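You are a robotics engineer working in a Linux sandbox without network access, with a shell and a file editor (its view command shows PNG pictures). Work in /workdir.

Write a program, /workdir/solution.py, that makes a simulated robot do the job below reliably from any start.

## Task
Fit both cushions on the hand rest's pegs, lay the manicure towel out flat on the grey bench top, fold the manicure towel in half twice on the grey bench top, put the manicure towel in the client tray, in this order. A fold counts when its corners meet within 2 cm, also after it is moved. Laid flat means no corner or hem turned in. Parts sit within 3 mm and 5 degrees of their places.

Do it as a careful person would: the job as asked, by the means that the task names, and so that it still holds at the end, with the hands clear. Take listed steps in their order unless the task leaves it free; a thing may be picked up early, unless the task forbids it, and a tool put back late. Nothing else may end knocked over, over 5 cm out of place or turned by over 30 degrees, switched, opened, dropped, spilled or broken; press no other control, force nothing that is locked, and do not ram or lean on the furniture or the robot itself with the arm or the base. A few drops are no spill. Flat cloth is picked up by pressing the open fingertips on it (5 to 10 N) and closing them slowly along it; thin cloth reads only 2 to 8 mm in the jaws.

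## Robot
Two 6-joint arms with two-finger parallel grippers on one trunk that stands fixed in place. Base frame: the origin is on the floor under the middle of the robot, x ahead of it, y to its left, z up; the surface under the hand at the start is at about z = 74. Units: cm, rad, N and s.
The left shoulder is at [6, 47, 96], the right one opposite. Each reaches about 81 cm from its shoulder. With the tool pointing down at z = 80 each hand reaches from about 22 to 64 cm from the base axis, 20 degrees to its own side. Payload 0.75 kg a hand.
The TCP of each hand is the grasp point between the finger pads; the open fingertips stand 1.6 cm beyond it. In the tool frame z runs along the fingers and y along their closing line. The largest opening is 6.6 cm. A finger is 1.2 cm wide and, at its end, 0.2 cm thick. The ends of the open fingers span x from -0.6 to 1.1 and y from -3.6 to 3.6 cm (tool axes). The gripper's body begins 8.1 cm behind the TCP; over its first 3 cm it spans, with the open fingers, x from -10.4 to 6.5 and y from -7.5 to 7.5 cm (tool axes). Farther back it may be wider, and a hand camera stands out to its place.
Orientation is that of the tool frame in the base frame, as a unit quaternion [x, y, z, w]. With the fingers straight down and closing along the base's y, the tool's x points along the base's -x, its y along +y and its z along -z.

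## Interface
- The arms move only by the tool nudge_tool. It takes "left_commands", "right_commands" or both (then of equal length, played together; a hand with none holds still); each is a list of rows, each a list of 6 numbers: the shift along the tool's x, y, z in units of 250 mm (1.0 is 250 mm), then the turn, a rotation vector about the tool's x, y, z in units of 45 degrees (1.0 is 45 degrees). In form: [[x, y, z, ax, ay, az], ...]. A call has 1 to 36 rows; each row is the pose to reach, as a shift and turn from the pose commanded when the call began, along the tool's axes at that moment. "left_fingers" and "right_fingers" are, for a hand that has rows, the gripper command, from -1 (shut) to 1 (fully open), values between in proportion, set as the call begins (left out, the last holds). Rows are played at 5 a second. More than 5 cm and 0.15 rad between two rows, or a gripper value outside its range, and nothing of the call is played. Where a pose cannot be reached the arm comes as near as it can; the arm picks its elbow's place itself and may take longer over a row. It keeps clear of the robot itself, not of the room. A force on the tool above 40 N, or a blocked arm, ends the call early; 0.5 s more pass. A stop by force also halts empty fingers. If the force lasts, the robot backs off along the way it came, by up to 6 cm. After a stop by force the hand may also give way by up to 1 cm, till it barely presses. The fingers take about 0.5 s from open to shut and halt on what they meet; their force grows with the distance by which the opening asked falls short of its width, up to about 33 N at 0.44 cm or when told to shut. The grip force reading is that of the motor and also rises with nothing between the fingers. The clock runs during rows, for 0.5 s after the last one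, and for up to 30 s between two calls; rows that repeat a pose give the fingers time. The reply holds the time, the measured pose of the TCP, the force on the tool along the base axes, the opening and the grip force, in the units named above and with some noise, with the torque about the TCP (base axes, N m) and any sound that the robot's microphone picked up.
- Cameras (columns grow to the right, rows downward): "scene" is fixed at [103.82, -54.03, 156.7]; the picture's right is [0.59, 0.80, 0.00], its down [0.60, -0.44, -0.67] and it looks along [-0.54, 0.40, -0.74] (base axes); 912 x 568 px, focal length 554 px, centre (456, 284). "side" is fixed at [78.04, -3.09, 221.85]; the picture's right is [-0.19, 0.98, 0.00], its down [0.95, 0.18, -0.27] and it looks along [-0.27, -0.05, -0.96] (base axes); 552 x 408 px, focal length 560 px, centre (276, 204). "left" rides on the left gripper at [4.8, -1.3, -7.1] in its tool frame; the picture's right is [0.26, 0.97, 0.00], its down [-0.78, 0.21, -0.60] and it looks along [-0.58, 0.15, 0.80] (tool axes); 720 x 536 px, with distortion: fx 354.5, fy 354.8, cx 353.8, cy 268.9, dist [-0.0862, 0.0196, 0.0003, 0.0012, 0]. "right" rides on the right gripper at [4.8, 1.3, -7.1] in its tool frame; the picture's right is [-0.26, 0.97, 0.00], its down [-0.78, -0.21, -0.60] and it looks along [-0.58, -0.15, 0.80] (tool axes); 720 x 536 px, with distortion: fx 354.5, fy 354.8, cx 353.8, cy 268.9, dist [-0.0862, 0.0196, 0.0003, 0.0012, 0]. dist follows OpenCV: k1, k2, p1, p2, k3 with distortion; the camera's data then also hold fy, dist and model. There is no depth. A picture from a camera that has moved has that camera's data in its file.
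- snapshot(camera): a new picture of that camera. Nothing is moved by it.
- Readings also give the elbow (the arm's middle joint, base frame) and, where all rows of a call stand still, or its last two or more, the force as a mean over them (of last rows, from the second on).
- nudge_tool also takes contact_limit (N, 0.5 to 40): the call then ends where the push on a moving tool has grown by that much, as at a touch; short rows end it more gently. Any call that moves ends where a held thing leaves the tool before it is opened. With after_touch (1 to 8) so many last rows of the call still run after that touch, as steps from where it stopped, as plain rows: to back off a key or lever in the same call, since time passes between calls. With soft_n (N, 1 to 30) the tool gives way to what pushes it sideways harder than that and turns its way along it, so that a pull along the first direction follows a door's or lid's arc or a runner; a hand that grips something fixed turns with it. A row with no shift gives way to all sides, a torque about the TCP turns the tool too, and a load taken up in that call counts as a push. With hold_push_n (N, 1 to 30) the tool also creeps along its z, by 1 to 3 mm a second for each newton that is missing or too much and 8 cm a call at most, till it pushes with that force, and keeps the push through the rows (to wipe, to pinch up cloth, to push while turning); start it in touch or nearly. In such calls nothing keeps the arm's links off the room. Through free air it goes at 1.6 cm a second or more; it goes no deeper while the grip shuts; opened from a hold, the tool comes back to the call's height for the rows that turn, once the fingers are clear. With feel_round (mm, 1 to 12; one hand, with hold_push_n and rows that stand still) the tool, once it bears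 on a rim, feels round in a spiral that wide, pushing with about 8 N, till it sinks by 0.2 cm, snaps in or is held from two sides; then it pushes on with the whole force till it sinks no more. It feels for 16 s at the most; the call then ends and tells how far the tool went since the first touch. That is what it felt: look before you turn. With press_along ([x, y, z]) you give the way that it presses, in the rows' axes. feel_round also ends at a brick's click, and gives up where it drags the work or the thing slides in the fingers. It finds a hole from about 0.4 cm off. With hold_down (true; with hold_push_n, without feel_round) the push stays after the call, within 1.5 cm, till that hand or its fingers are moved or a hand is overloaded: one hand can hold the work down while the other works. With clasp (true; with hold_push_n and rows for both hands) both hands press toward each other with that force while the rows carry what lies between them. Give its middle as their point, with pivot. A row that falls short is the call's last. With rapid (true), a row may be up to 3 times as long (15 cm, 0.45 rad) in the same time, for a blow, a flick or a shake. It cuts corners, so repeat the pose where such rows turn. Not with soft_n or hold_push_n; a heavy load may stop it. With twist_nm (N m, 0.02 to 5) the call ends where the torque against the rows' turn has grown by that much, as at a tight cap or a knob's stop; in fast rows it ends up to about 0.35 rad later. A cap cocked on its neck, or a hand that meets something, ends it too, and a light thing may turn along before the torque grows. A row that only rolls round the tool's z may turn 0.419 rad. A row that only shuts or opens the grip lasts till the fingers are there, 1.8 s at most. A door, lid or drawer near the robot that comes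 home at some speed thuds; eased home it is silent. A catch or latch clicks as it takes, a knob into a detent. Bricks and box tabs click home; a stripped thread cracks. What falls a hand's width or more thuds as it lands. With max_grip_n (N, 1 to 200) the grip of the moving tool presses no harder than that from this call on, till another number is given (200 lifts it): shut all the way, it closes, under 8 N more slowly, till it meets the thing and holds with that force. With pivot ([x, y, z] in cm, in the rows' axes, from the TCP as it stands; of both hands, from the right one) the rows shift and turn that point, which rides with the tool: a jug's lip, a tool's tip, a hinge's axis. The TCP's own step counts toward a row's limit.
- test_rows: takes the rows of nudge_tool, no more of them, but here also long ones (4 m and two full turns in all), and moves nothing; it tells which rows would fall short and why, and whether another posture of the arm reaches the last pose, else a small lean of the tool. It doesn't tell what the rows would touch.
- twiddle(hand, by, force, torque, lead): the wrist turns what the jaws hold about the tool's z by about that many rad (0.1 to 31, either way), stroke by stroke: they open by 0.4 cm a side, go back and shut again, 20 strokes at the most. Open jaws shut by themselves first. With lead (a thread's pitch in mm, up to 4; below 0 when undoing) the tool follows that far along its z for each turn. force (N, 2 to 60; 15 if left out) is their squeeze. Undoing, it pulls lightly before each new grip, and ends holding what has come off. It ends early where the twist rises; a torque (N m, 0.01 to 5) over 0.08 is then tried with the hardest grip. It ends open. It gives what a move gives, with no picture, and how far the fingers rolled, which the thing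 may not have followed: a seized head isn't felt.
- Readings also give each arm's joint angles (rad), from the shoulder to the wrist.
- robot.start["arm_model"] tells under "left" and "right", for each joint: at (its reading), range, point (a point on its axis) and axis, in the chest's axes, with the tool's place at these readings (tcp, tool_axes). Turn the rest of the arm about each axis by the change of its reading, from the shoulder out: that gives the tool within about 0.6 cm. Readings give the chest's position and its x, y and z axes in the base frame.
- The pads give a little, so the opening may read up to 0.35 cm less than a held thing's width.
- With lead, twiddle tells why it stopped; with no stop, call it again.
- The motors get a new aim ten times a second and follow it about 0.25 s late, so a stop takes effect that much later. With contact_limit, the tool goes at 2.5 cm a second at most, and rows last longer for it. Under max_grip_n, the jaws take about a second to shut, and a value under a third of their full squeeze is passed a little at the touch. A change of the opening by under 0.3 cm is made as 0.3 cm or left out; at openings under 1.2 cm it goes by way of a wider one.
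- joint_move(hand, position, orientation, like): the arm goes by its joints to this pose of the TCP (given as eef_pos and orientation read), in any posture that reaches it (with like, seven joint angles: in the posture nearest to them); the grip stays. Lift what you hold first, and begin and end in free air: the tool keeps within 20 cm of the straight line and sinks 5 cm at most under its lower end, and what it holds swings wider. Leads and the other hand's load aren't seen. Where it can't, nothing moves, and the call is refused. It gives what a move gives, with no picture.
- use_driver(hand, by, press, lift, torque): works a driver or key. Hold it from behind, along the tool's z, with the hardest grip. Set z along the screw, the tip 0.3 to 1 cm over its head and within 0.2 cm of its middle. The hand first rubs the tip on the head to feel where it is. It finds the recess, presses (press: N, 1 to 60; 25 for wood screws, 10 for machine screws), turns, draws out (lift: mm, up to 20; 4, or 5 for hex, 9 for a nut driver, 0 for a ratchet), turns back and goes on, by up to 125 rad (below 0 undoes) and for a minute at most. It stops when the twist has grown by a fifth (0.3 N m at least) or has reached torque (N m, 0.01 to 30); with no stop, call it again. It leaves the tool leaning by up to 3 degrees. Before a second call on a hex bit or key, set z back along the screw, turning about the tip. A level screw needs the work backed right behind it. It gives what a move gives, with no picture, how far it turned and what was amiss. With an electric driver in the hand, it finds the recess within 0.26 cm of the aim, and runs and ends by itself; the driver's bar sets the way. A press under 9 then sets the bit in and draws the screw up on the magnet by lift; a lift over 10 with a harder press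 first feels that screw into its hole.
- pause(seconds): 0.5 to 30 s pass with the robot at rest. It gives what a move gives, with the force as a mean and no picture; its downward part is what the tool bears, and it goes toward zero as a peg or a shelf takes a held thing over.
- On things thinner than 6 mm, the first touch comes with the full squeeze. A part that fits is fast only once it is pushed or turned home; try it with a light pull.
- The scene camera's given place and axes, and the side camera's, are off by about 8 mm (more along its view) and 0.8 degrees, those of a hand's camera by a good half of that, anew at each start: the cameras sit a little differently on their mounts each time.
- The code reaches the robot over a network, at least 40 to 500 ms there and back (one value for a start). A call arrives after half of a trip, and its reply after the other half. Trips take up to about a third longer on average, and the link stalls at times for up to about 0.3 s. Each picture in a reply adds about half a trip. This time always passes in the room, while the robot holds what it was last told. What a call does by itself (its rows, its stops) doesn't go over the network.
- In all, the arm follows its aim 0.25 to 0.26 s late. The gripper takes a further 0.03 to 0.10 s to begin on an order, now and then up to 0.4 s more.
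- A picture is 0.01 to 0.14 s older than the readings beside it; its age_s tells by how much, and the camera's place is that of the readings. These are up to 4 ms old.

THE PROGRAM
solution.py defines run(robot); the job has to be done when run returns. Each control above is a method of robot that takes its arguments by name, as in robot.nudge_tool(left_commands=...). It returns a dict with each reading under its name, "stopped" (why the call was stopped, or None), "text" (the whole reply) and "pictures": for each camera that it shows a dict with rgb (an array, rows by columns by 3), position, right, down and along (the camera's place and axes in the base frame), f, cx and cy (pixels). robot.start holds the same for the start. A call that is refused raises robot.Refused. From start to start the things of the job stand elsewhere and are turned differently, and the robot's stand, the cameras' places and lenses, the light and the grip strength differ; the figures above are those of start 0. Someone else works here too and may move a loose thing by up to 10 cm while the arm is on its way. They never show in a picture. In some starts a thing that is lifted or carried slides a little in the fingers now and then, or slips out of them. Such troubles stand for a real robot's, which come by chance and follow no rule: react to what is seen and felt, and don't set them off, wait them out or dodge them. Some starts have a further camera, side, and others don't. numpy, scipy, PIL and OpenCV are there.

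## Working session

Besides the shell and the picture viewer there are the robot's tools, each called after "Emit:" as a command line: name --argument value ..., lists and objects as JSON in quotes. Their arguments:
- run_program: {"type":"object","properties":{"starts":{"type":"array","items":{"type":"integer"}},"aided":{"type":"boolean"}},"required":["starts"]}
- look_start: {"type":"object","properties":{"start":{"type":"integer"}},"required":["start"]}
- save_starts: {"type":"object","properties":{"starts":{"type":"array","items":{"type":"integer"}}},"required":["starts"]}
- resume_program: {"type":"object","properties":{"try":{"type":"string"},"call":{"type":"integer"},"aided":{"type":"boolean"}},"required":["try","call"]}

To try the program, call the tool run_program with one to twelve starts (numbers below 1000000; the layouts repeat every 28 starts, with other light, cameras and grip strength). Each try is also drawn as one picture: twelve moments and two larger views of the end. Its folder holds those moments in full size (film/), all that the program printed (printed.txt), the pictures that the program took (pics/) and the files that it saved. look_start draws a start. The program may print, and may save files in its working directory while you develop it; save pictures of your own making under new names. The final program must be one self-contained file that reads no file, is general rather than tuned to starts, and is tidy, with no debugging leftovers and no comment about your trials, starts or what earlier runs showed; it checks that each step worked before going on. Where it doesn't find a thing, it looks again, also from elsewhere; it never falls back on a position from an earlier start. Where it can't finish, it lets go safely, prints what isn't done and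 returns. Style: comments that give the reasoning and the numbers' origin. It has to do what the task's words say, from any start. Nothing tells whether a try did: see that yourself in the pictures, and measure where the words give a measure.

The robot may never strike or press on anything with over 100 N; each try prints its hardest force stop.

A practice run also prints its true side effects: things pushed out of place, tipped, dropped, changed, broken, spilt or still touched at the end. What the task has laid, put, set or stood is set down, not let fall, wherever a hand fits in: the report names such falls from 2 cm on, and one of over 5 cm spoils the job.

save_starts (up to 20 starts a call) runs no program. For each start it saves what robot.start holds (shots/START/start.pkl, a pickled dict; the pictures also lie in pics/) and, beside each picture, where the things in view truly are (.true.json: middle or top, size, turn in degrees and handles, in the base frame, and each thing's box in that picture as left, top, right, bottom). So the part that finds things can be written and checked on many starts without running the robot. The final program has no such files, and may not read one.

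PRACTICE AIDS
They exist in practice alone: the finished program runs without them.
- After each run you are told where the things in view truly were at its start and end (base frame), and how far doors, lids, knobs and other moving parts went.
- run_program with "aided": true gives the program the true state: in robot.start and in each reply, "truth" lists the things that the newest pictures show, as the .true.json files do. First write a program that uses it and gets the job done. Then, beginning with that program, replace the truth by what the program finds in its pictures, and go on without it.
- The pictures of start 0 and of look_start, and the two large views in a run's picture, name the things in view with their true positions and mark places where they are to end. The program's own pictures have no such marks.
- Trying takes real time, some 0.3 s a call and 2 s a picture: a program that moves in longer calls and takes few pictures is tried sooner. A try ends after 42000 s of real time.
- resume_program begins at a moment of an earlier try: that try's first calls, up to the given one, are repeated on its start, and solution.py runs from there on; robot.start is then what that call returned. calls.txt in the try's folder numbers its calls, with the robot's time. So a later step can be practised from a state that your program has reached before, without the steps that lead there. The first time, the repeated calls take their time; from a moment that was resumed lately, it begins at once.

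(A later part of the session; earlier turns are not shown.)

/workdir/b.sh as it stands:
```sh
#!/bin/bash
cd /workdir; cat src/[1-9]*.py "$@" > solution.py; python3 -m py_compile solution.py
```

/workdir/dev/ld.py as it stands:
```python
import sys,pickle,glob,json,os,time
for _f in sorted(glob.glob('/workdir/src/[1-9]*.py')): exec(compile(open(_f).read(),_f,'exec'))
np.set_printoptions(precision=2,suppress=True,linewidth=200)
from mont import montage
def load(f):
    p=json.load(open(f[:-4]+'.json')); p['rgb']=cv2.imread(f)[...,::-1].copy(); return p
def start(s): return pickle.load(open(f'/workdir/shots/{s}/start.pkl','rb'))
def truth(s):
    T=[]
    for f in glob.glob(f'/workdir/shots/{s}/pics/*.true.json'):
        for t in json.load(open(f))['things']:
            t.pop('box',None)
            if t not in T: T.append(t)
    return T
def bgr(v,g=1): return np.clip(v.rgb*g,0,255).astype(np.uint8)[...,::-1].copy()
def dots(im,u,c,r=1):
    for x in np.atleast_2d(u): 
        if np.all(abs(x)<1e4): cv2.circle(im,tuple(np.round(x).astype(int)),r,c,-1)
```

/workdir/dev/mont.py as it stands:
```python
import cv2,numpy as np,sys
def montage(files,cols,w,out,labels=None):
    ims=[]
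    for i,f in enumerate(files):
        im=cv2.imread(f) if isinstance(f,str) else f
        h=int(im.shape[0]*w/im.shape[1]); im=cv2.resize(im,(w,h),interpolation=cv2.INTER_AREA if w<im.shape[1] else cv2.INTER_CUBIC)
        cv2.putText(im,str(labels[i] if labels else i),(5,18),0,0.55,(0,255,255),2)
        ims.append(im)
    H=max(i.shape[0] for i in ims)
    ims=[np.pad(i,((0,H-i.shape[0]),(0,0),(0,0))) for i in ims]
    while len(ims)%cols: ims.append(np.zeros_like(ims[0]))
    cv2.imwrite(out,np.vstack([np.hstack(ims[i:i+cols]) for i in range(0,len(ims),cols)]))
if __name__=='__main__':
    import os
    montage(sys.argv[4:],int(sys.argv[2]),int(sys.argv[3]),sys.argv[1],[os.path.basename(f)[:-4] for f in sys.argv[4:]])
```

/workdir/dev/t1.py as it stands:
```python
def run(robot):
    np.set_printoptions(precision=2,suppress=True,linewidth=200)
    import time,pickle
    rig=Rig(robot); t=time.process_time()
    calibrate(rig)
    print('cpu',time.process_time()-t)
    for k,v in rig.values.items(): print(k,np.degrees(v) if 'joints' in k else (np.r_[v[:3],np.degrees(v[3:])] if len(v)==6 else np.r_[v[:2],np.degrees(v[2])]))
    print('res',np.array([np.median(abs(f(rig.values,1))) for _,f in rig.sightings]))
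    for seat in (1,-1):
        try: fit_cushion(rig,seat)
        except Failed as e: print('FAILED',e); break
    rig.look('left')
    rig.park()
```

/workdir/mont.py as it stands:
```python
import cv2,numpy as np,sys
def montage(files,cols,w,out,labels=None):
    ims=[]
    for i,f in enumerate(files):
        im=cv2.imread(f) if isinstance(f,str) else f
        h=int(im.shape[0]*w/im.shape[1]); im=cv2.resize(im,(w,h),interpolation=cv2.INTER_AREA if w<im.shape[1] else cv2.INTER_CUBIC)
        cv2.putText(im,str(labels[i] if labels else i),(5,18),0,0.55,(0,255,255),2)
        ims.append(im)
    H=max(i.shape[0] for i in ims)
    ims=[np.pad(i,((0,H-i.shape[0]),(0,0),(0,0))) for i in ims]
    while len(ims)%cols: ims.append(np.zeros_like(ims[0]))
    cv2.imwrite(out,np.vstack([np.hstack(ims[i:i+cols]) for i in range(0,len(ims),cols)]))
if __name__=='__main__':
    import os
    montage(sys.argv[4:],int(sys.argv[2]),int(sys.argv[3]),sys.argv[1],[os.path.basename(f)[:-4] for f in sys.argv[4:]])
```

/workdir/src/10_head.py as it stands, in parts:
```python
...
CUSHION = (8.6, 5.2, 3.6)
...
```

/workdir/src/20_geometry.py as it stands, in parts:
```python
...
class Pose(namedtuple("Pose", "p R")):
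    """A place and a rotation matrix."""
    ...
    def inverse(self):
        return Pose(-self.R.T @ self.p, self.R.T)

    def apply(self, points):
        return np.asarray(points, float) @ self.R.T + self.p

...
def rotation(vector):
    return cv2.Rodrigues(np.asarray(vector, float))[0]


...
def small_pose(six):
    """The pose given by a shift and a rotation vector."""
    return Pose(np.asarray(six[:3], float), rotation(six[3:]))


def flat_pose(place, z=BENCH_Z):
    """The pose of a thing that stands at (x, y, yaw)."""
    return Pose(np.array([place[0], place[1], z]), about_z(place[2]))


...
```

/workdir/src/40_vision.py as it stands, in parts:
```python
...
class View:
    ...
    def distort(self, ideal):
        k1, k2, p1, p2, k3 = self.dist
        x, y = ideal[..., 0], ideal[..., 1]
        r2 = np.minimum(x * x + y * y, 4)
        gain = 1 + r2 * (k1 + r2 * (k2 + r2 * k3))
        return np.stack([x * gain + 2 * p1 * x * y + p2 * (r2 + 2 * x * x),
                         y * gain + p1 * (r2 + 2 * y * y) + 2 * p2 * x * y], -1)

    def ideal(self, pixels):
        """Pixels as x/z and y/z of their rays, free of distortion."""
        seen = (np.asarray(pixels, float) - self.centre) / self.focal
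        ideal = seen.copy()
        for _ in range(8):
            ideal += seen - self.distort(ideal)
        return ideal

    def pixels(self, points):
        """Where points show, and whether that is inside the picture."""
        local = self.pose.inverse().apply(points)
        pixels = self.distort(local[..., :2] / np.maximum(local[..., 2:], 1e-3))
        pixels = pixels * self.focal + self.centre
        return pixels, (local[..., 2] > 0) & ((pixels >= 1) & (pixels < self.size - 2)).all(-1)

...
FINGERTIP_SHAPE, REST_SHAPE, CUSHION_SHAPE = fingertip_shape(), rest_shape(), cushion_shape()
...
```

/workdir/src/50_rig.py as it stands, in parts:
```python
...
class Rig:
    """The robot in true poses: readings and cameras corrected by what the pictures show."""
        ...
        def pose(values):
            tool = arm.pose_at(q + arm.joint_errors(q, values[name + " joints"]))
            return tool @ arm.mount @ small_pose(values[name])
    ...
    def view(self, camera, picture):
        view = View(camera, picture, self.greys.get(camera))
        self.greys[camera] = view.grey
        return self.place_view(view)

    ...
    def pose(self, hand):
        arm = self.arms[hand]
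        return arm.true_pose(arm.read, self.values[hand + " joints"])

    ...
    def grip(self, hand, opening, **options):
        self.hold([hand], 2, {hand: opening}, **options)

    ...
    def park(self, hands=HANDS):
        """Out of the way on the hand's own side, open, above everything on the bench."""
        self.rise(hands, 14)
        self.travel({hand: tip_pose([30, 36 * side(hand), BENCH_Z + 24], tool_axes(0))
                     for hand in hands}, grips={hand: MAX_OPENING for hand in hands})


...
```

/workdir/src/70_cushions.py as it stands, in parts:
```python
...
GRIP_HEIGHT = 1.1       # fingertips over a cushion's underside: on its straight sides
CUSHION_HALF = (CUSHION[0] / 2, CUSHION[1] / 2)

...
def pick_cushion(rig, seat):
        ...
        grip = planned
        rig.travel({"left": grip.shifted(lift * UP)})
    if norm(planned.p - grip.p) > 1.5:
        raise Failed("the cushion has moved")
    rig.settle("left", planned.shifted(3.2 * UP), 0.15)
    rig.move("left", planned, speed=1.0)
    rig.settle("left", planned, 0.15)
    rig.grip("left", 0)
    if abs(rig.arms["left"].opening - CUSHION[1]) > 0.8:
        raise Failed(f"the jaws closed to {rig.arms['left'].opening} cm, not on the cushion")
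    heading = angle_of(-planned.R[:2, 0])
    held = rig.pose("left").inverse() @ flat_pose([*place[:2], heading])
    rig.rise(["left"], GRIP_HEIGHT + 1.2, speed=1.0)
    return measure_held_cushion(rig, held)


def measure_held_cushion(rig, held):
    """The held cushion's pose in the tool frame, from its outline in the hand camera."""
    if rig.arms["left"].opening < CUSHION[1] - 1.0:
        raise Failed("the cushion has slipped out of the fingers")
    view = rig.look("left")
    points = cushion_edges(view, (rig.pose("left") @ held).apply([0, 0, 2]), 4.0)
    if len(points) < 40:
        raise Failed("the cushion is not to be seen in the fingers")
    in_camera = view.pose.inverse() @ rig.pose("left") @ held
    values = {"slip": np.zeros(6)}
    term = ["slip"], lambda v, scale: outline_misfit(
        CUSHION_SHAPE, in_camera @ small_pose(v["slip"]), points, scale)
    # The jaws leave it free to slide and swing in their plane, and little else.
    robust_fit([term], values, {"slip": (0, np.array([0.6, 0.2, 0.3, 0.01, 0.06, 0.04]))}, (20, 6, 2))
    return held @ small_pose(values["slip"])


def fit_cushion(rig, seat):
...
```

Emit:
run_program --starts '[0,4,21]'

```text
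start 0: the program ran to its end; ended at 61 s after 44 calls; force stops 0; side effects: none; picture: runs/006_start0/film.png
truly, at the start (base frame, cm): cushion middle [41.9, 29.2, 75.8], turned 138.0 degrees; cushion middle [49.0, 9.1, 75.8], turned -28.0 degrees; manicure towel middle [46.2, -9.8, 76.1], its own corners [[46.4, -2.0, 74.1], [36.1, -8.7, 74.1], [50.8, -13.9, 74.4], [48.3, -3.2, 77.5]], 23% lying open; grey bench top top [63.0, -10.0, 74.0], turned -90.0 degrees; tray top [50.3, -44.0, 74.4], turned -98.0 degrees; hand rest middle [59.0, 24.5, 77.1], turned -90.0 degrees; client tray middle [50.3, -44.0, 75.1], turned -98.0 degrees
truly, at the end (base frame, cm): cushion middle [41.9, 29.2, 75.8], turned 138.0 degrees; cushion middle [41.8, 13.3, 75.8], turned -22.0 degrees; manicure towel middle [46.2, -9.8, 76.1], its own corners [[46.4, -2.0, 74.1], [36.1, -8.7, 74.1], [50.8, -13.9, 74.4], [48.3, -3.2, 77.5]], 23% lying open; grey bench top top [63.0, -10.0, 74.0], turned -90.0 degrees; tray top [50.3, -44.0, 74.4], turned -98.0 degrees; client tray middle [50.3, -44.0, 75.1], turned -98.0 degrees; hand rest middle [59.0, 24.5, 77.1], turned -90.0 degrees
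cpu 1.8781524250000001
left joints [ 0.12 -0.23  0.12  2.06  0.71  0.96  0.38 -0.53]
left [-0.13 -0.34  0.15 -0.03 -0.1   0.12]
right joints [ 1.97 -0.25  0.25 -4.37 -1.84 -0.71  0.38 -0.31]
right [-0.02 -0.38  1.21  0.15 -0.19 -0.01]
scene [ 0.18  0.06 -0.25 -0.12  0.46  0.12]
side [ 0.15 -0.03 -0.4   0.03  0.44 -0.13]
rest [ 59.07  25.18 -89.42]
res [0.26 0.25 0.47 0.23 0.32 0.09 0.39 0.23 0.22 0.44 0.16 0.67 0.26 0.14 0.12 0.2 ]
FAILED the jaws closed to 4.29 cm, not on the cushion

start 4: the program ran to its end; ended at 74 s after 52 calls; force stops 0; side effects: none; picture: runs/006_start4/film.png
truly, at the start (base frame, cm): cushion middle [39.2, 32.7, 75.8], turned -143.0 degrees; cushion middle [41.7, 12.3, 75.8], turned -164.0 degrees; manicure towel middle [41.4, -17.4, 76.0], its own corners [[40.7, -9.9, 74.1], [31.1, -18.6, 75.7], [49.8, -22.1, 74.1], [42.2, -10.0, 77.0]], 24% lying open; grey bench top top [58.0, -20.0, 74.0], turned -90.0 degrees; tray top [48.9, -59.7, 74.4], turned -74.0 degrees; hand rest middle [54.0, 14.5, 77.1], turned -90.0 degrees
truly, at the end (base frame, cm): cushion middle [40.2, 33.2, 75.8], turned -154.0 degrees; cushion middle [41.7, 12.3, 75.8], turned -164.0 degrees; manicure towel middle [41.4, -17.4, 76.0], its own corners [[40.7, -9.9, 74.1], [31.1, -18.6, 75.7], [49.8, -22.1, 74.1], [42.2, -10.0, 77.0]], 24% lying open; grey bench top top [58.0, -20.0, 74.0], turned -90.0 degrees; tray top [48.9, -59.7, 74.4], turned -74.0 degrees; hand rest middle [54.0, 14.5, 77.1], turned -90.0 degrees; client tray middle [48.9, -59.7, 75.1], turned -74.0 degrees
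cpu 2.021655727
left joints [-0.55 -0.01  0.1   4.52  2.05  0.41  0.24 -0.33]
left [ 0.12 -0.13 -0.07 -0.5   0.18  0.08]
right joints [ 0.03 -0.08 -0.14  0.22  1.15  0.04  0.21 -0.75]
right [-0.06  0.61 -0.23  0.31 -0.14  0.42]
scene [ 0.07 -0.02 -0.18  0.    0.07 -0.11]
side [-0.05 -0.11 -0.11  0.26 -0.06  0.01]
rest [53.74 15.26 90.47]
res [0.65 0.29 0.73 0.37 0.44 0.1  0.41 0.4  0.18 0.41 0.16 0.15 0.28 0.19 0.49 0.89]
FAILED the jaws closed to 4.32 cm, not on the cushion

start 21: the program ran to its end; ended at 58 s after 44 calls; force stops 0; side effects: none; picture: runs/006_start21/film.png
truly, at the start (base frame, cm): cushion middle [41.1, 18.7, 75.8], turned -89.0 degrees; cushion middle [32.1, 18.7, 75.8], turned -64.0 degrees; manicure towel middle [45.2, -11.3, 76.1], its own corners [[45.1, -2.8, 74.1], [35.4, -12.1, 75.7], [54.4, -17.1, 74.1], [45.8, -3.5, 75.8]], 23% lying open; grey bench top top [58.0, -10.0, 74.0], turned -90.0 degrees; tray top [52.5, -45.1, 74.4], turned -105.0 degrees; hand rest middle [54.0, 24.5, 77.1], turned -90.0 degrees; client tray middle [52.5, -45.1, 75.1], turned -105.0 degrees
truly, at the end (base frame, cm): cushion middle [41.1, 18.7, 75.8], turned -89.0 degrees; cushion middle [34.6, 13.3, 75.8], turned -64.0 degrees; manicure towel middle [45.2, -11.3, 76.1], its own corners [[45.1, -2.8, 74.1], [35.4, -12.1, 75.7], [54.4, -17.1, 74.1], [45.8, -3.5, 75.8]], 23% lying open; grey bench top top [58.0, -10.0, 74.0], turned -90.0 degrees; tray top [52.5, -45.1, 74.4], turned -105.0 degrees; hand rest middle [54.0, 24.5, 77.1], turned -90.0 degrees; client tray middle [52.5, -45.1, 75.1], turned -105.0 degrees
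cpu 2.4782731360000003
left joints [ 1.15 -0.06 -0.29 -0.83 -1.23 -3.67 -0.04 -0.52]
left [-0.31 -0.42  0.22 -0.34  0.39  0.54]
right joints [-0.26 -0.72  0.41  0.39 -1.82 -1.25  0.45 -0.33]
right [ 0.06 -0.12  0.36  0.4  -0.21  0.32]
scene [-0.41  0.15 -0.59 -0.34 -0.7   0.16]
side [ 0.16  0.    0.31 -0.14  0.16 -0.01]
rest [55.05 24.93 90.68]
res [0.15 0.77 0.15 0.56 0.24 0.37 0.5  0.14 0.52 1.22 0.26 0.42 0.28 0.6  0.2  0.22 0.13 0.22]
FAILED the cushion has moved
```

View /workdir/runs/006_start0/film.png

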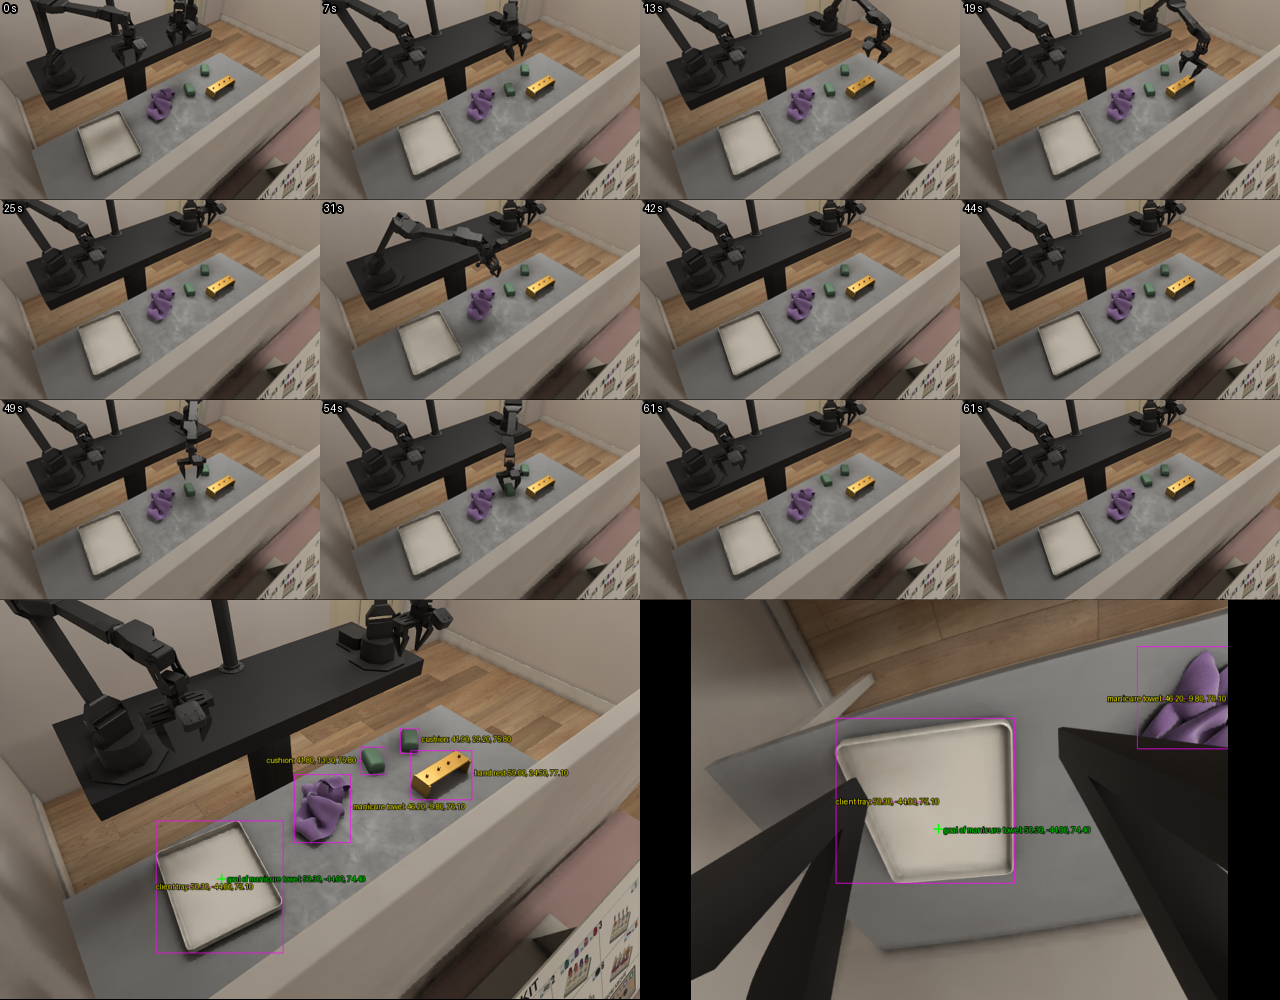

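```bash
cd /workdir && cat runs/006_start0/calls.txt | cut -c1-200; ls runs/006_start0/pics | head -80
```

```text
1 2.3 s nudge_tool
2 4.6 s nudge_tool
3 4.7 s snapshot
4 6.7 s nudge_tool
5 6.9 s snapshot
6 9.8 s nudge_tool
7 10.0 s snapshot
8 13.3 s nudge_tool
9 13.5 s snapshot
10 15.4 s nudge_tool
11 15.6 s snapshot
12 16.9 s nudge_tool
13 17.1 s snapshot
14 18.8 s nudge_tool
15 18.9 s snapshot
16 20.1 s nudge_tool
17 24.6 s nudge_tool
18 28.3 s nudge_tool
19 28.4 s snapshot
20 30.8 s nudge_tool
21 30.9 s snapshot
22 33.1 s nudge_tool
23 33.2 s snapshot
24 35.4 s nudge_tool
25 35.5 s snapshot
26 38.3 s nudge_tool
27 38.4 s snapshot
28 42.2 s nudge_tool
29 42.3 s snapshot
30 42.6 s snapshot
31 43.6 s snapshot
32 46.6 s nudge_tool
33 46.8 s snapshot
34 49.0 s nudge_tool
35 49.2 s snapshot
36 50.3 s nudge_tool
37 50.5 s snapshot
38 51.5 s nudge_tool
39 53.3 s nudge_tool
40 54.2 s nudge_tool
41 55.4 s nudge_tool
42 55.6 s snapshot
43 57.7 s nudge_tool
44 61.0 s nudge_tool
000_left.json
000_left.png
000_right.json
000_right.png
000_scene.json
000_scene.png
000_side.json
000_side.png
003_left.json
003_left.png
006_left.json
006_left.png
008_left.json
008_left.png
011_left.json
011_left.png
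013_left.json
013_left.png
015_left.json
015_left.png
018_left.json
018_left.png
023_right.json
023_right.png
026_right.json
026_right.png
028_right.json
028_right.png
030_right.json
030_right.png
033_right.json
033_right.png
035_scene.json
035_scene.png
036_side.json
036_side.png
037_scene.json
037_scene.png
039_left.json
039_left.png
042_left.json
042_left.png
044_left.json
044_left.png
050_left.json
050_left.png
```

```bash
cd /workdir && python3 mont.py v/a.png 3 600 runs/006_start0/pics/0{42,44,50}_left.png $(ls runs/006_start4/pics/*_left.png | tail -3) $(ls runs/006_start21/pics/*_left.png | tail -3)
```

```text
(no output)
```

View /workdir/v/a.png

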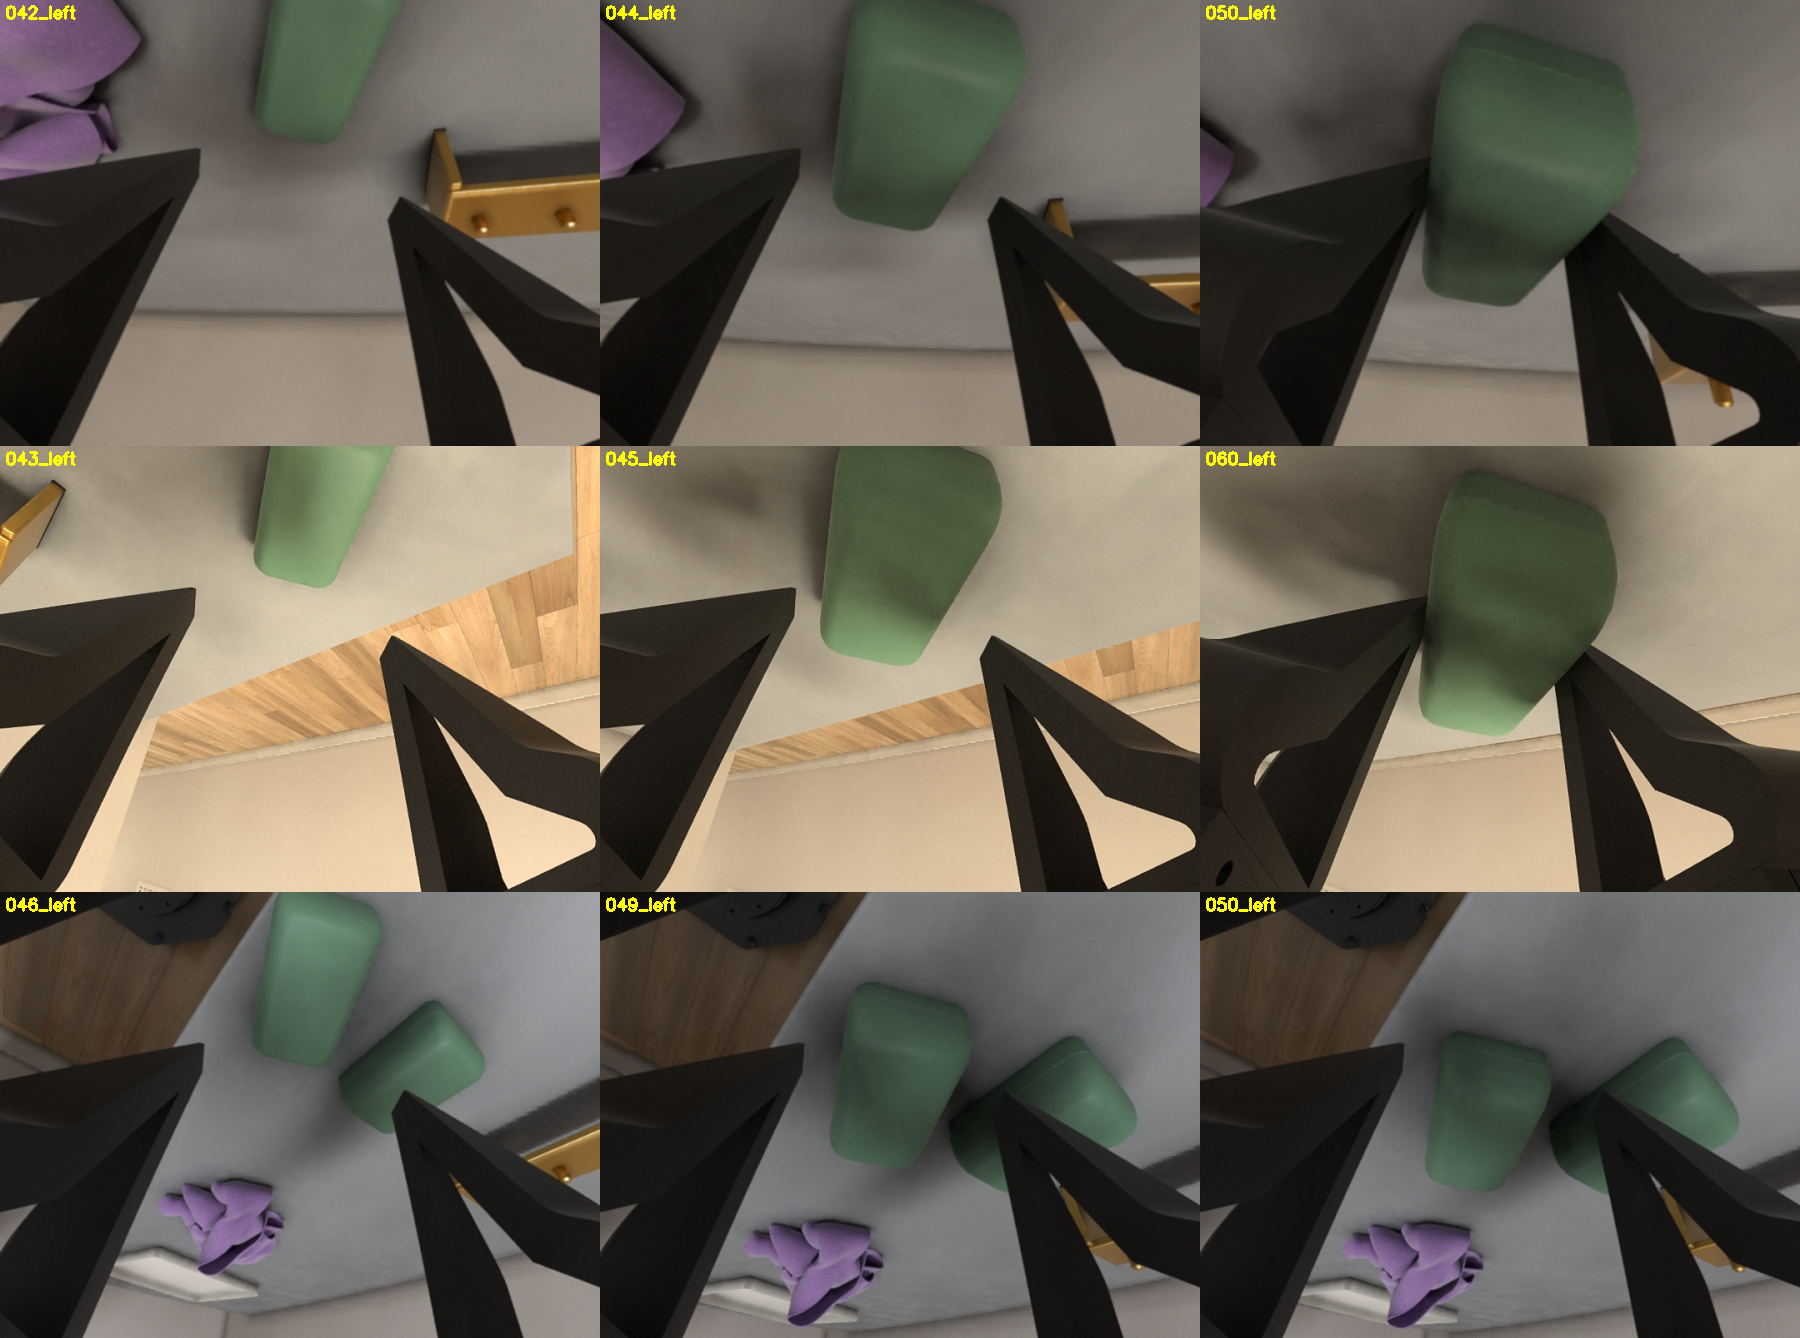

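```bash
cd /workdir && python3 - <<'E'
import re
s=open('src/70_cushions.py').read()
s=s.replace('if abs(rig.arms["left"].opening - CUSHION[1]) > 0.8:','if not HELD_WIDTH[0] < rig.arms["left"].opening < HELD_WIDTH[1]:')
s=s.replace('if rig.arms["left"].opening < CUSHION[1] - 1.0:','if rig.arms["left"].opening < HELD_WIDTH[0]:')
s=s.replace('CUSHION_HALF = (','HELD_WIDTH = (3.6, 5.4)     # what the jaws read on a cushion; it gives by about 0.9\nCUSHION_HALF = (')
open('src/70_cushions.py','w').write(s)
s=open('dev/t1.py').read()
s=s.replace("""        try: fit_cushion(rig,seat)
        except Failed as e: print('FAILED',e); break""","""        for k in range(3):
            try: fit_cushion(rig,seat); break
            except Failed as e:
                print('FAILED',e); rig.grip('left',6.6); rig.park(['left'])""")
open('dev/t1.py','w').write(s)
E
./b.sh dev/t1.py
```

```text
(no output)
```

Emit:
run_program --starts '[0,4,21]'

```text
start 0: the program ran to its end; ended at 138 s after 95 calls; force stops 0; side effects: none; picture: runs/007_start0/film.png
truly, at the start (base frame, cm): cushion middle [41.9, 29.2, 75.8], turned 138.0 degrees; cushion middle [49.0, 9.1, 75.8], turned -28.0 degrees; manicure towel middle [46.2, -9.8, 76.1], its own corners [[46.4, -2.0, 74.1], [36.1, -8.7, 74.1], [50.8, -13.9, 74.4], [48.3, -3.2, 77.5]], 23% lying open; grey bench top top [63.0, -10.0, 74.0], turned -90.0 degrees; tray top [50.3, -44.0, 74.4], turned -98.0 degrees; hand rest middle [59.0, 24.5, 77.1], turned -90.0 degrees; client tray middle [50.3, -44.0, 75.1], turned -98.0 degrees
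truly, at the end (base frame, cm): cushion middle [60.3, 29.0, 81.6], turned 90.0 degrees; cushion middle [59.0, 20.0, 80.8], turned -90.0 degrees; manicure towel middle [46.2, -9.8, 76.1], its own corners [[46.4, -2.0, 74.1], [36.1, -8.7, 74.1], [50.8, -13.9, 74.4], [48.3, -3.2, 77.5]], 23% lying open; grey bench top top [63.0, -10.0, 74.0], turned -90.0 degrees; tray top [50.3, -44.0, 74.4], turned -98.0 degrees; client tray middle [50.3, -44.0, 75.1], turned -98.0 degrees; hand rest middle [59.0, 24.5, 77.1], turned -90.0 degrees
cpu 1.86545112
left joints [ 0.1  -0.15 -0.04  2.12  0.84  0.85  0.33 -0.66]
left [-0.13 -0.34  0.15 -0.03 -0.06  0.13]
right joints [ 1.94 -0.27  0.26 -4.36 -1.87 -0.73  0.37 -0.4 ]
right [-0.02 -0.37  1.21  0.2  -0.21 -0.02]
scene [ 0.18  0.07 -0.25 -0.12  0.47  0.11]
side [ 0.15 -0.03 -0.4   0.02  0.44 -0.14]
rest [ 59.09  25.18 -89.38]
res [0.23 0.2  0.43 0.29 0.31 0.09 0.45 0.21 0.27 0.43 0.17 0.63 0.2  0.15 0.13 0.21]
held [0.35 0.18 3.04] [   2.08 -166.35   -0.29] off [0.04 0.01 1.05]
down [ 0.12 -0.28  0.39] [ 5.5 -1.   9. ]
['time: 80.6', "left joints allow a turn about the tool's z of: [1.745, -4.189]", 'the left tool went since the first touch: [0.01, 0.11, -0.86]', 'stopped in row 5 (left hand): it sank and bears again, or is held from two sides; the commanded pose is now the measured one']
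pushed [ 0.14 -0.16 -0.52] [-8.7  3.9  0.6]
cushion off [-0.01  0.12  0.02]
held [ 0.53 -0.15  3.07] [   0.44 -171.41   -0.2 ] off [ 0.04 -0.1   1.28]
down [ 0.26 -0.12  0.86] [ 7.9 -2.8 18.4]
['time: 130.0', "left joints allow a turn about the tool's z of: [1.571, -4.363]", 'the left tool went since the first touch: [0.02, -0.16, -0.12]']
pushed [ 0.29 -0.28  0.73] [-4.1 -2.1 12.3]
cushion off [ 0.57 -0.49  0.55]

start 4: the program ran to its end; ended at 157 s after 109 calls; force stops 0; side effects: none; picture: runs/007_start4/film.png
truly, at the start (base frame, cm): cushion middle [39.2, 32.7, 75.8], turned -143.0 degrees; cushion middle [41.7, 12.3, 75.8], turned -164.0 degrees; manicure towel middle [41.4, -17.4, 76.0], its own corners [[40.7, -9.9, 74.1], [31.1, -18.6, 75.7], [49.8, -22.1, 74.1], [42.2, -10.0, 77.0]], 24% lying open; grey bench top top [58.0, -20.0, 74.0], turned -90.0 degrees; tray top [48.9, -59.7, 74.4], turned -74.0 degrees; hand rest middle [54.0, 14.5, 77.1], turned -90.0 degrees
truly, at the end (base frame, cm): cushion middle [53.9, 10.0, 80.8], turned 91.0 degrees; cushion middle [53.7, 19.1, 80.8], turned 91.0 degrees; manicure towel middle [41.4, -17.4, 76.0], its own corners [[40.7, -9.9, 74.1], [31.1, -18.6, 75.7], [49.8, -22.1, 74.1], [42.2, -10.0, 77.0]], 24% lying open; grey bench top top [58.0, -20.0, 74.0], turned -90.0 degrees; tray top [48.9, -59.7, 74.4], turned -74.0 degrees; hand rest middle [53.8, 14.6, 77.1], turned -89.0 degrees; client tray middle [48.9, -59.7, 75.1], turned -74.0 degrees
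cpu 1.9654794890000002
left joints [-0.61  0.    0.07  4.51  2.02  0.4   0.32 -0.31]
left [ 0.12 -0.12 -0.07 -0.48  0.22  0.09]
right joints [ 0.01 -0.19  0.07  0.23  1.11  0.04  0.28 -0.67]
right [-0.07  0.6  -0.23  0.24 -0.13  0.43]
scene [ 0.06 -0.03 -0.16  0.02  0.05 -0.11]
side [-0.05 -0.11 -0.1   0.25 -0.06  0.  ]
rest [53.74 15.18 90.43]
res [0.42 0.26 0.59 0.32 0.57 0.1  0.35 0.41 0.23 0.43 0.18 0.12 0.26 0.18 0.51 0.82]
held [0.34 0.24 3.67] [   2.51 -164.76   -0.03] off [0.01 0.05 1.27]
down [ 0.16 -0.17  0.49] [ 1.6 -0.2  8.5]
['time: 96.7', "left joints allow a turn about the tool's z of: [1.92, -4.014]", 'the left tool went since the first touch: [0.06, -0.06, -1.29]', 'stopped in row 5 (left hand): it sank and bears again, or is held from two sides; the commanded pose is now the measured one']
pushed [ 0.21 -0.23 -0.84] [-5.1  2.8  1.9]
cushion off [ 0.06 -0.1  -0.12]
held [0.52 0.14 3.29] [   1.86 -164.47   -0.44] off [ 0.03 -0.02  1.21]
down [ 0.15 -0.    0.47] [ 1.7 -0.2 14. ]
['time: 147.5', "left joints allow a turn about the tool's z of: [1.745, -4.189]", 'the left tool went since the first touch: [-0.33, 0.07, -1.21]', 'stopped in row 5 (left hand): it sank and bears again, or is held from two sides; the commanded pose is now the measured one']
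pushed [-0.21  0.07 -0.68] [-6.   3.2  3.7]
cushion off [-0.23  0.19 -0.1 ]

start 21: the program ran to its end; ended at 168 s after 138 calls; force stops 0; side effects: none; picture: runs/007_start21/film.png
truly, at the start (base frame, cm): cushion middle [41.1, 18.7, 75.8], turned -89.0 degrees; cushion middle [32.1, 18.7, 75.8], turned -64.0 degrees; manicure towel middle [45.2, -11.3, 76.1], its own corners [[45.1, -2.8, 74.1], [35.4, -12.1, 75.7], [54.4, -17.1, 74.1], [45.8, -3.5, 75.8]], 23% lying open; grey bench top top [58.0, -10.0, 74.0], turned -90.0 degrees; tray top [52.5, -45.1, 74.4], turned -105.0 degrees; hand rest middle [54.0, 24.5, 77.1], turned -90.0 degrees; client tray middle [52.5, -45.1, 75.1], turned -105.0 degrees
truly, at the end (base frame, cm): cushion middle [54.0, 29.0, 80.8], turned -89.0 degrees; cushion middle [54.0, 19.9, 80.8], turned -90.0 degrees; manicure towel middle [45.2, -11.3, 76.1], its own corners [[45.1, -2.8, 74.1], [35.4, -12.1, 75.7], [54.4, -17.1, 74.1], [45.8, -3.5, 75.8]], 23% lying open; grey bench top top [58.0, -10.0, 74.0], turned -90.0 degrees; tray top [52.5, -45.1, 74.4], turned -105.0 degrees; hand rest middle [54.0, 24.5, 77.1], turned -90.0 degrees; client tray middle [52.5, -45.1, 75.1], turned -105.0 degrees
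cpu 2.2812486929999998
left joints [ 1.01 -0.33 -0.03 -0.69 -1.18 -4.02  0.05 -0.56]
left [-0.3  -0.39  0.23 -0.1   0.3   0.52]
right joints [-0.14 -0.79  0.58  0.37 -1.91 -1.12  0.45 -0.25]
right [ 0.06 -0.12  0.36  0.41 -0.22  0.31]
scene [-0.39  0.13 -0.49 -0.27 -0.64  0.17]
side [ 0.13 -0.    0.25 -0.11  0.12 -0.04]
rest [54.91 24.98 90.7 ]
res [0.21 0.58 0.21 0.38 0.51 0.31 0.41 0.15 0.85 2.06 0.3  0.44 0.33 0.67 0.33 0.21 0.09 0.23]
FAILED the cushion is not where it was seen
FAILED the cushion is not where it was seen
held [0.44 0.19 3.59] [  -0.18 -177.69   -0.86] off [-0.11  0.    1.15]
down [0.13 0.02 0.79] [-0.3  1.9 18.1]
['time: 109.8', "left joints allow a turn about the tool's z of: [1.92, -4.189]", 'the left tool went since the first touch: [-0.05, 0.04, -1.08]', 'stopped in row 5 (left hand): it sank and bears again, or is held from two sides; the commanded pose is now the measured one']
pushed [ 0.05  0.07 -0.26] [-5.   2.5  0.1]
cushion off [-0.12 -0.09  0.19]
FAILED the cushion is not where it was seen
held [0.5  0.12 3.07] [   2.4  -166.02   -1.51] off [0.09 0.04 1.32]
down [ 0.   -0.16  0.07] [ 0.9  0.9 10.6]
['time: 160.2', "left joints allow a turn about the tool's z of: [1.571, -4.538]", 'the left tool went since the first touch: [0.0, 0.05, -0.63]', 'stopped in row 5 (left hand): it sank and bears again, or is held from two sides; the commanded pose is now the measured one']
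pushed [ 0.01 -0.09 -0.57] [-5.6  0.1  1.4]
cushion off [0.02 0.04 0.08]
```

```bash
cd /workdir && python3 mont.py v/a.png 4 480 $(ls runs/007_start0/pics/*_left.png | tail -16)
```

```text
(no output)
```

View /workdir/v/a.png

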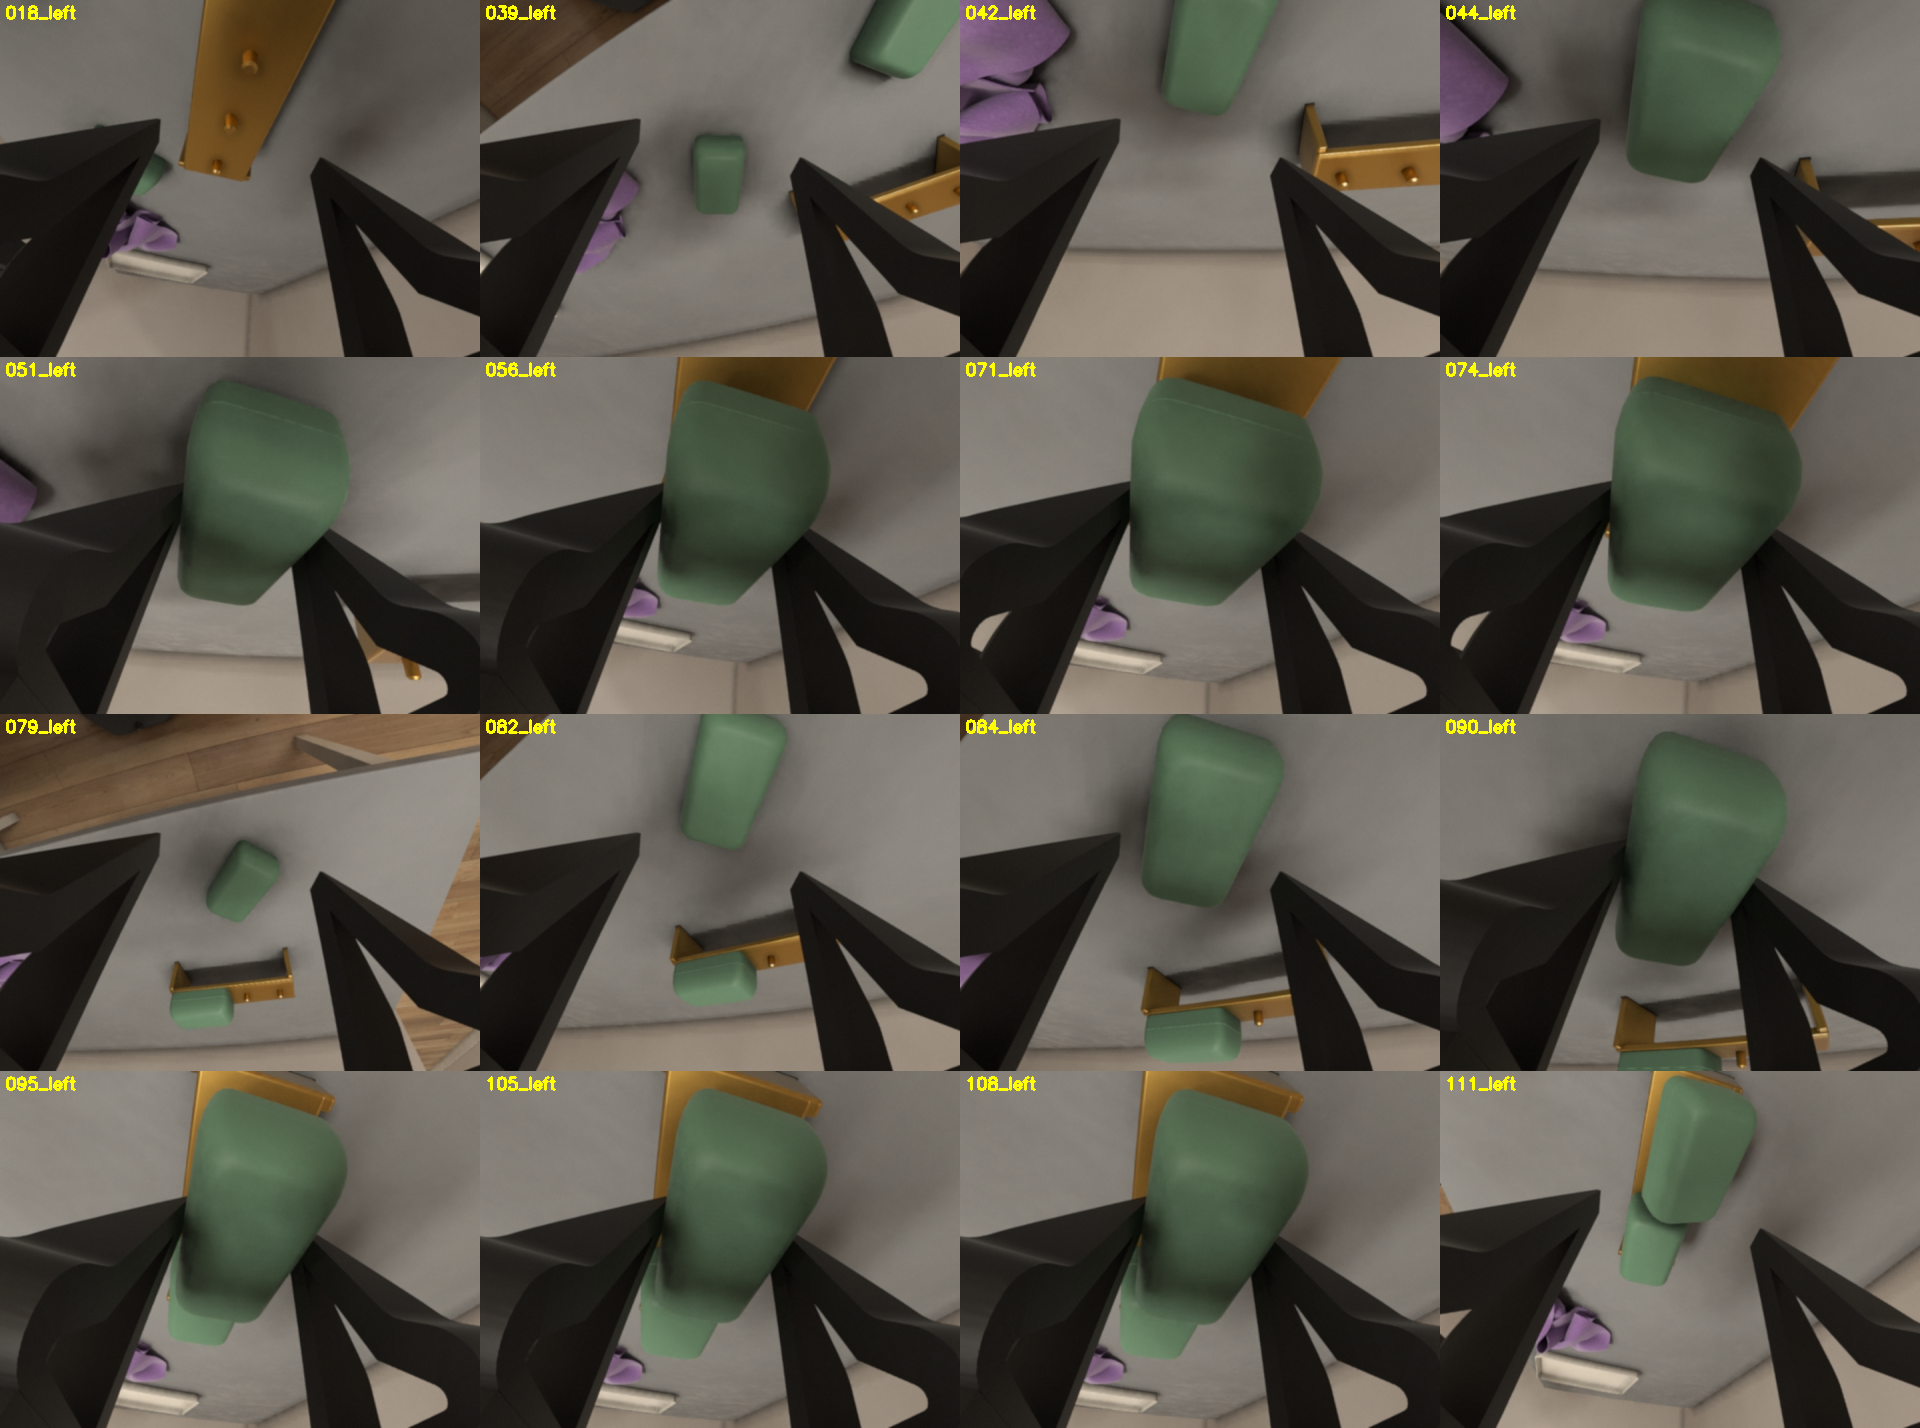

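```bash
cd /workdir && cat > dev/ov.py <<'E'
from ld import *
def rig_from(run,s):
    class R: pass
    r=R(); r.start=start(s)
    for c in r.start['pictures']: r.start['pictures'][c]=load(f'{run}/pics/000_{c}.png')
    rig=Rig(r)
    for l in open(run+'/printed.txt'):
        if '[' in l:
            k=l.split('[')[0].strip()
            if k in rig.values or k=='rest':
                v=np.array(l.split('[')[1].split(']')[0].split(),float)
                if 'joints' in k: v=np.radians(v)
                elif len(v)==6: v[3:]=np.radians(v[3:])
                else: v[2]=np.radians(v[2])
                rig.values[k]=v
    return rig
def draw(im,view,shape,pose,c):
    for part in shape:
        u,_=view.pixels(pose.apply(part)); 
        h=cv2.convexHull(view.ideal(u).astype(np.float32) if 0 else (lambda l:(l[:,:2]/np.maximum(l[:,2:],.5)))((view.pose.inverse()@pose).apply(part)).astype(np.float32))[:,0]
        h=np.concatenate([np.linspace(a,b,12) for a,b in zip(h,np.roll(h,-1,0))])
        u=view.distort(h)*view.focal+view.centre
        cv2.polylines(im,[np.round(u*8).astype(np.int32)],True,c,1,cv2.LINE_AA,3)
if __name__=='__main__':
    run='runs/007_start0'; rig=rig_from(run,0); ims=[]
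    for n,held in (('018',None),('051',1),('056',1),('090',2),('095',2),('111',None)):
        v=rig.view('left',load(f'{run}/pics/{n}_left.png')); im=bgr(v,1.3)
        draw(im,v,REST_SHAPE,flat_pose(rig.values['rest']),(255,0,0))
        if held:
            H={1:Pose(np.array([.35,.18,3.04]),rotation(np.radians([2.08,-166.35,-.29]))),2:Pose(np.array([.53,-.15,3.07]),rotation(np.radians([.44,-171.41,-.2])))}[held]
            tool=v.pose@(rig.arms['left'].mount@small_pose(rig.values['left'])).inverse()
            draw(im,v,CUSHION_SHAPE,tool@H,(0,0,255))
        cv2.imwrite(f'v/o{n}.png',im); ims.append(f'v/o{n}.png')
    montage(ims,3,660,'v/a.png')
E
python3 dev/ov.py
```

```text
(no output)
```

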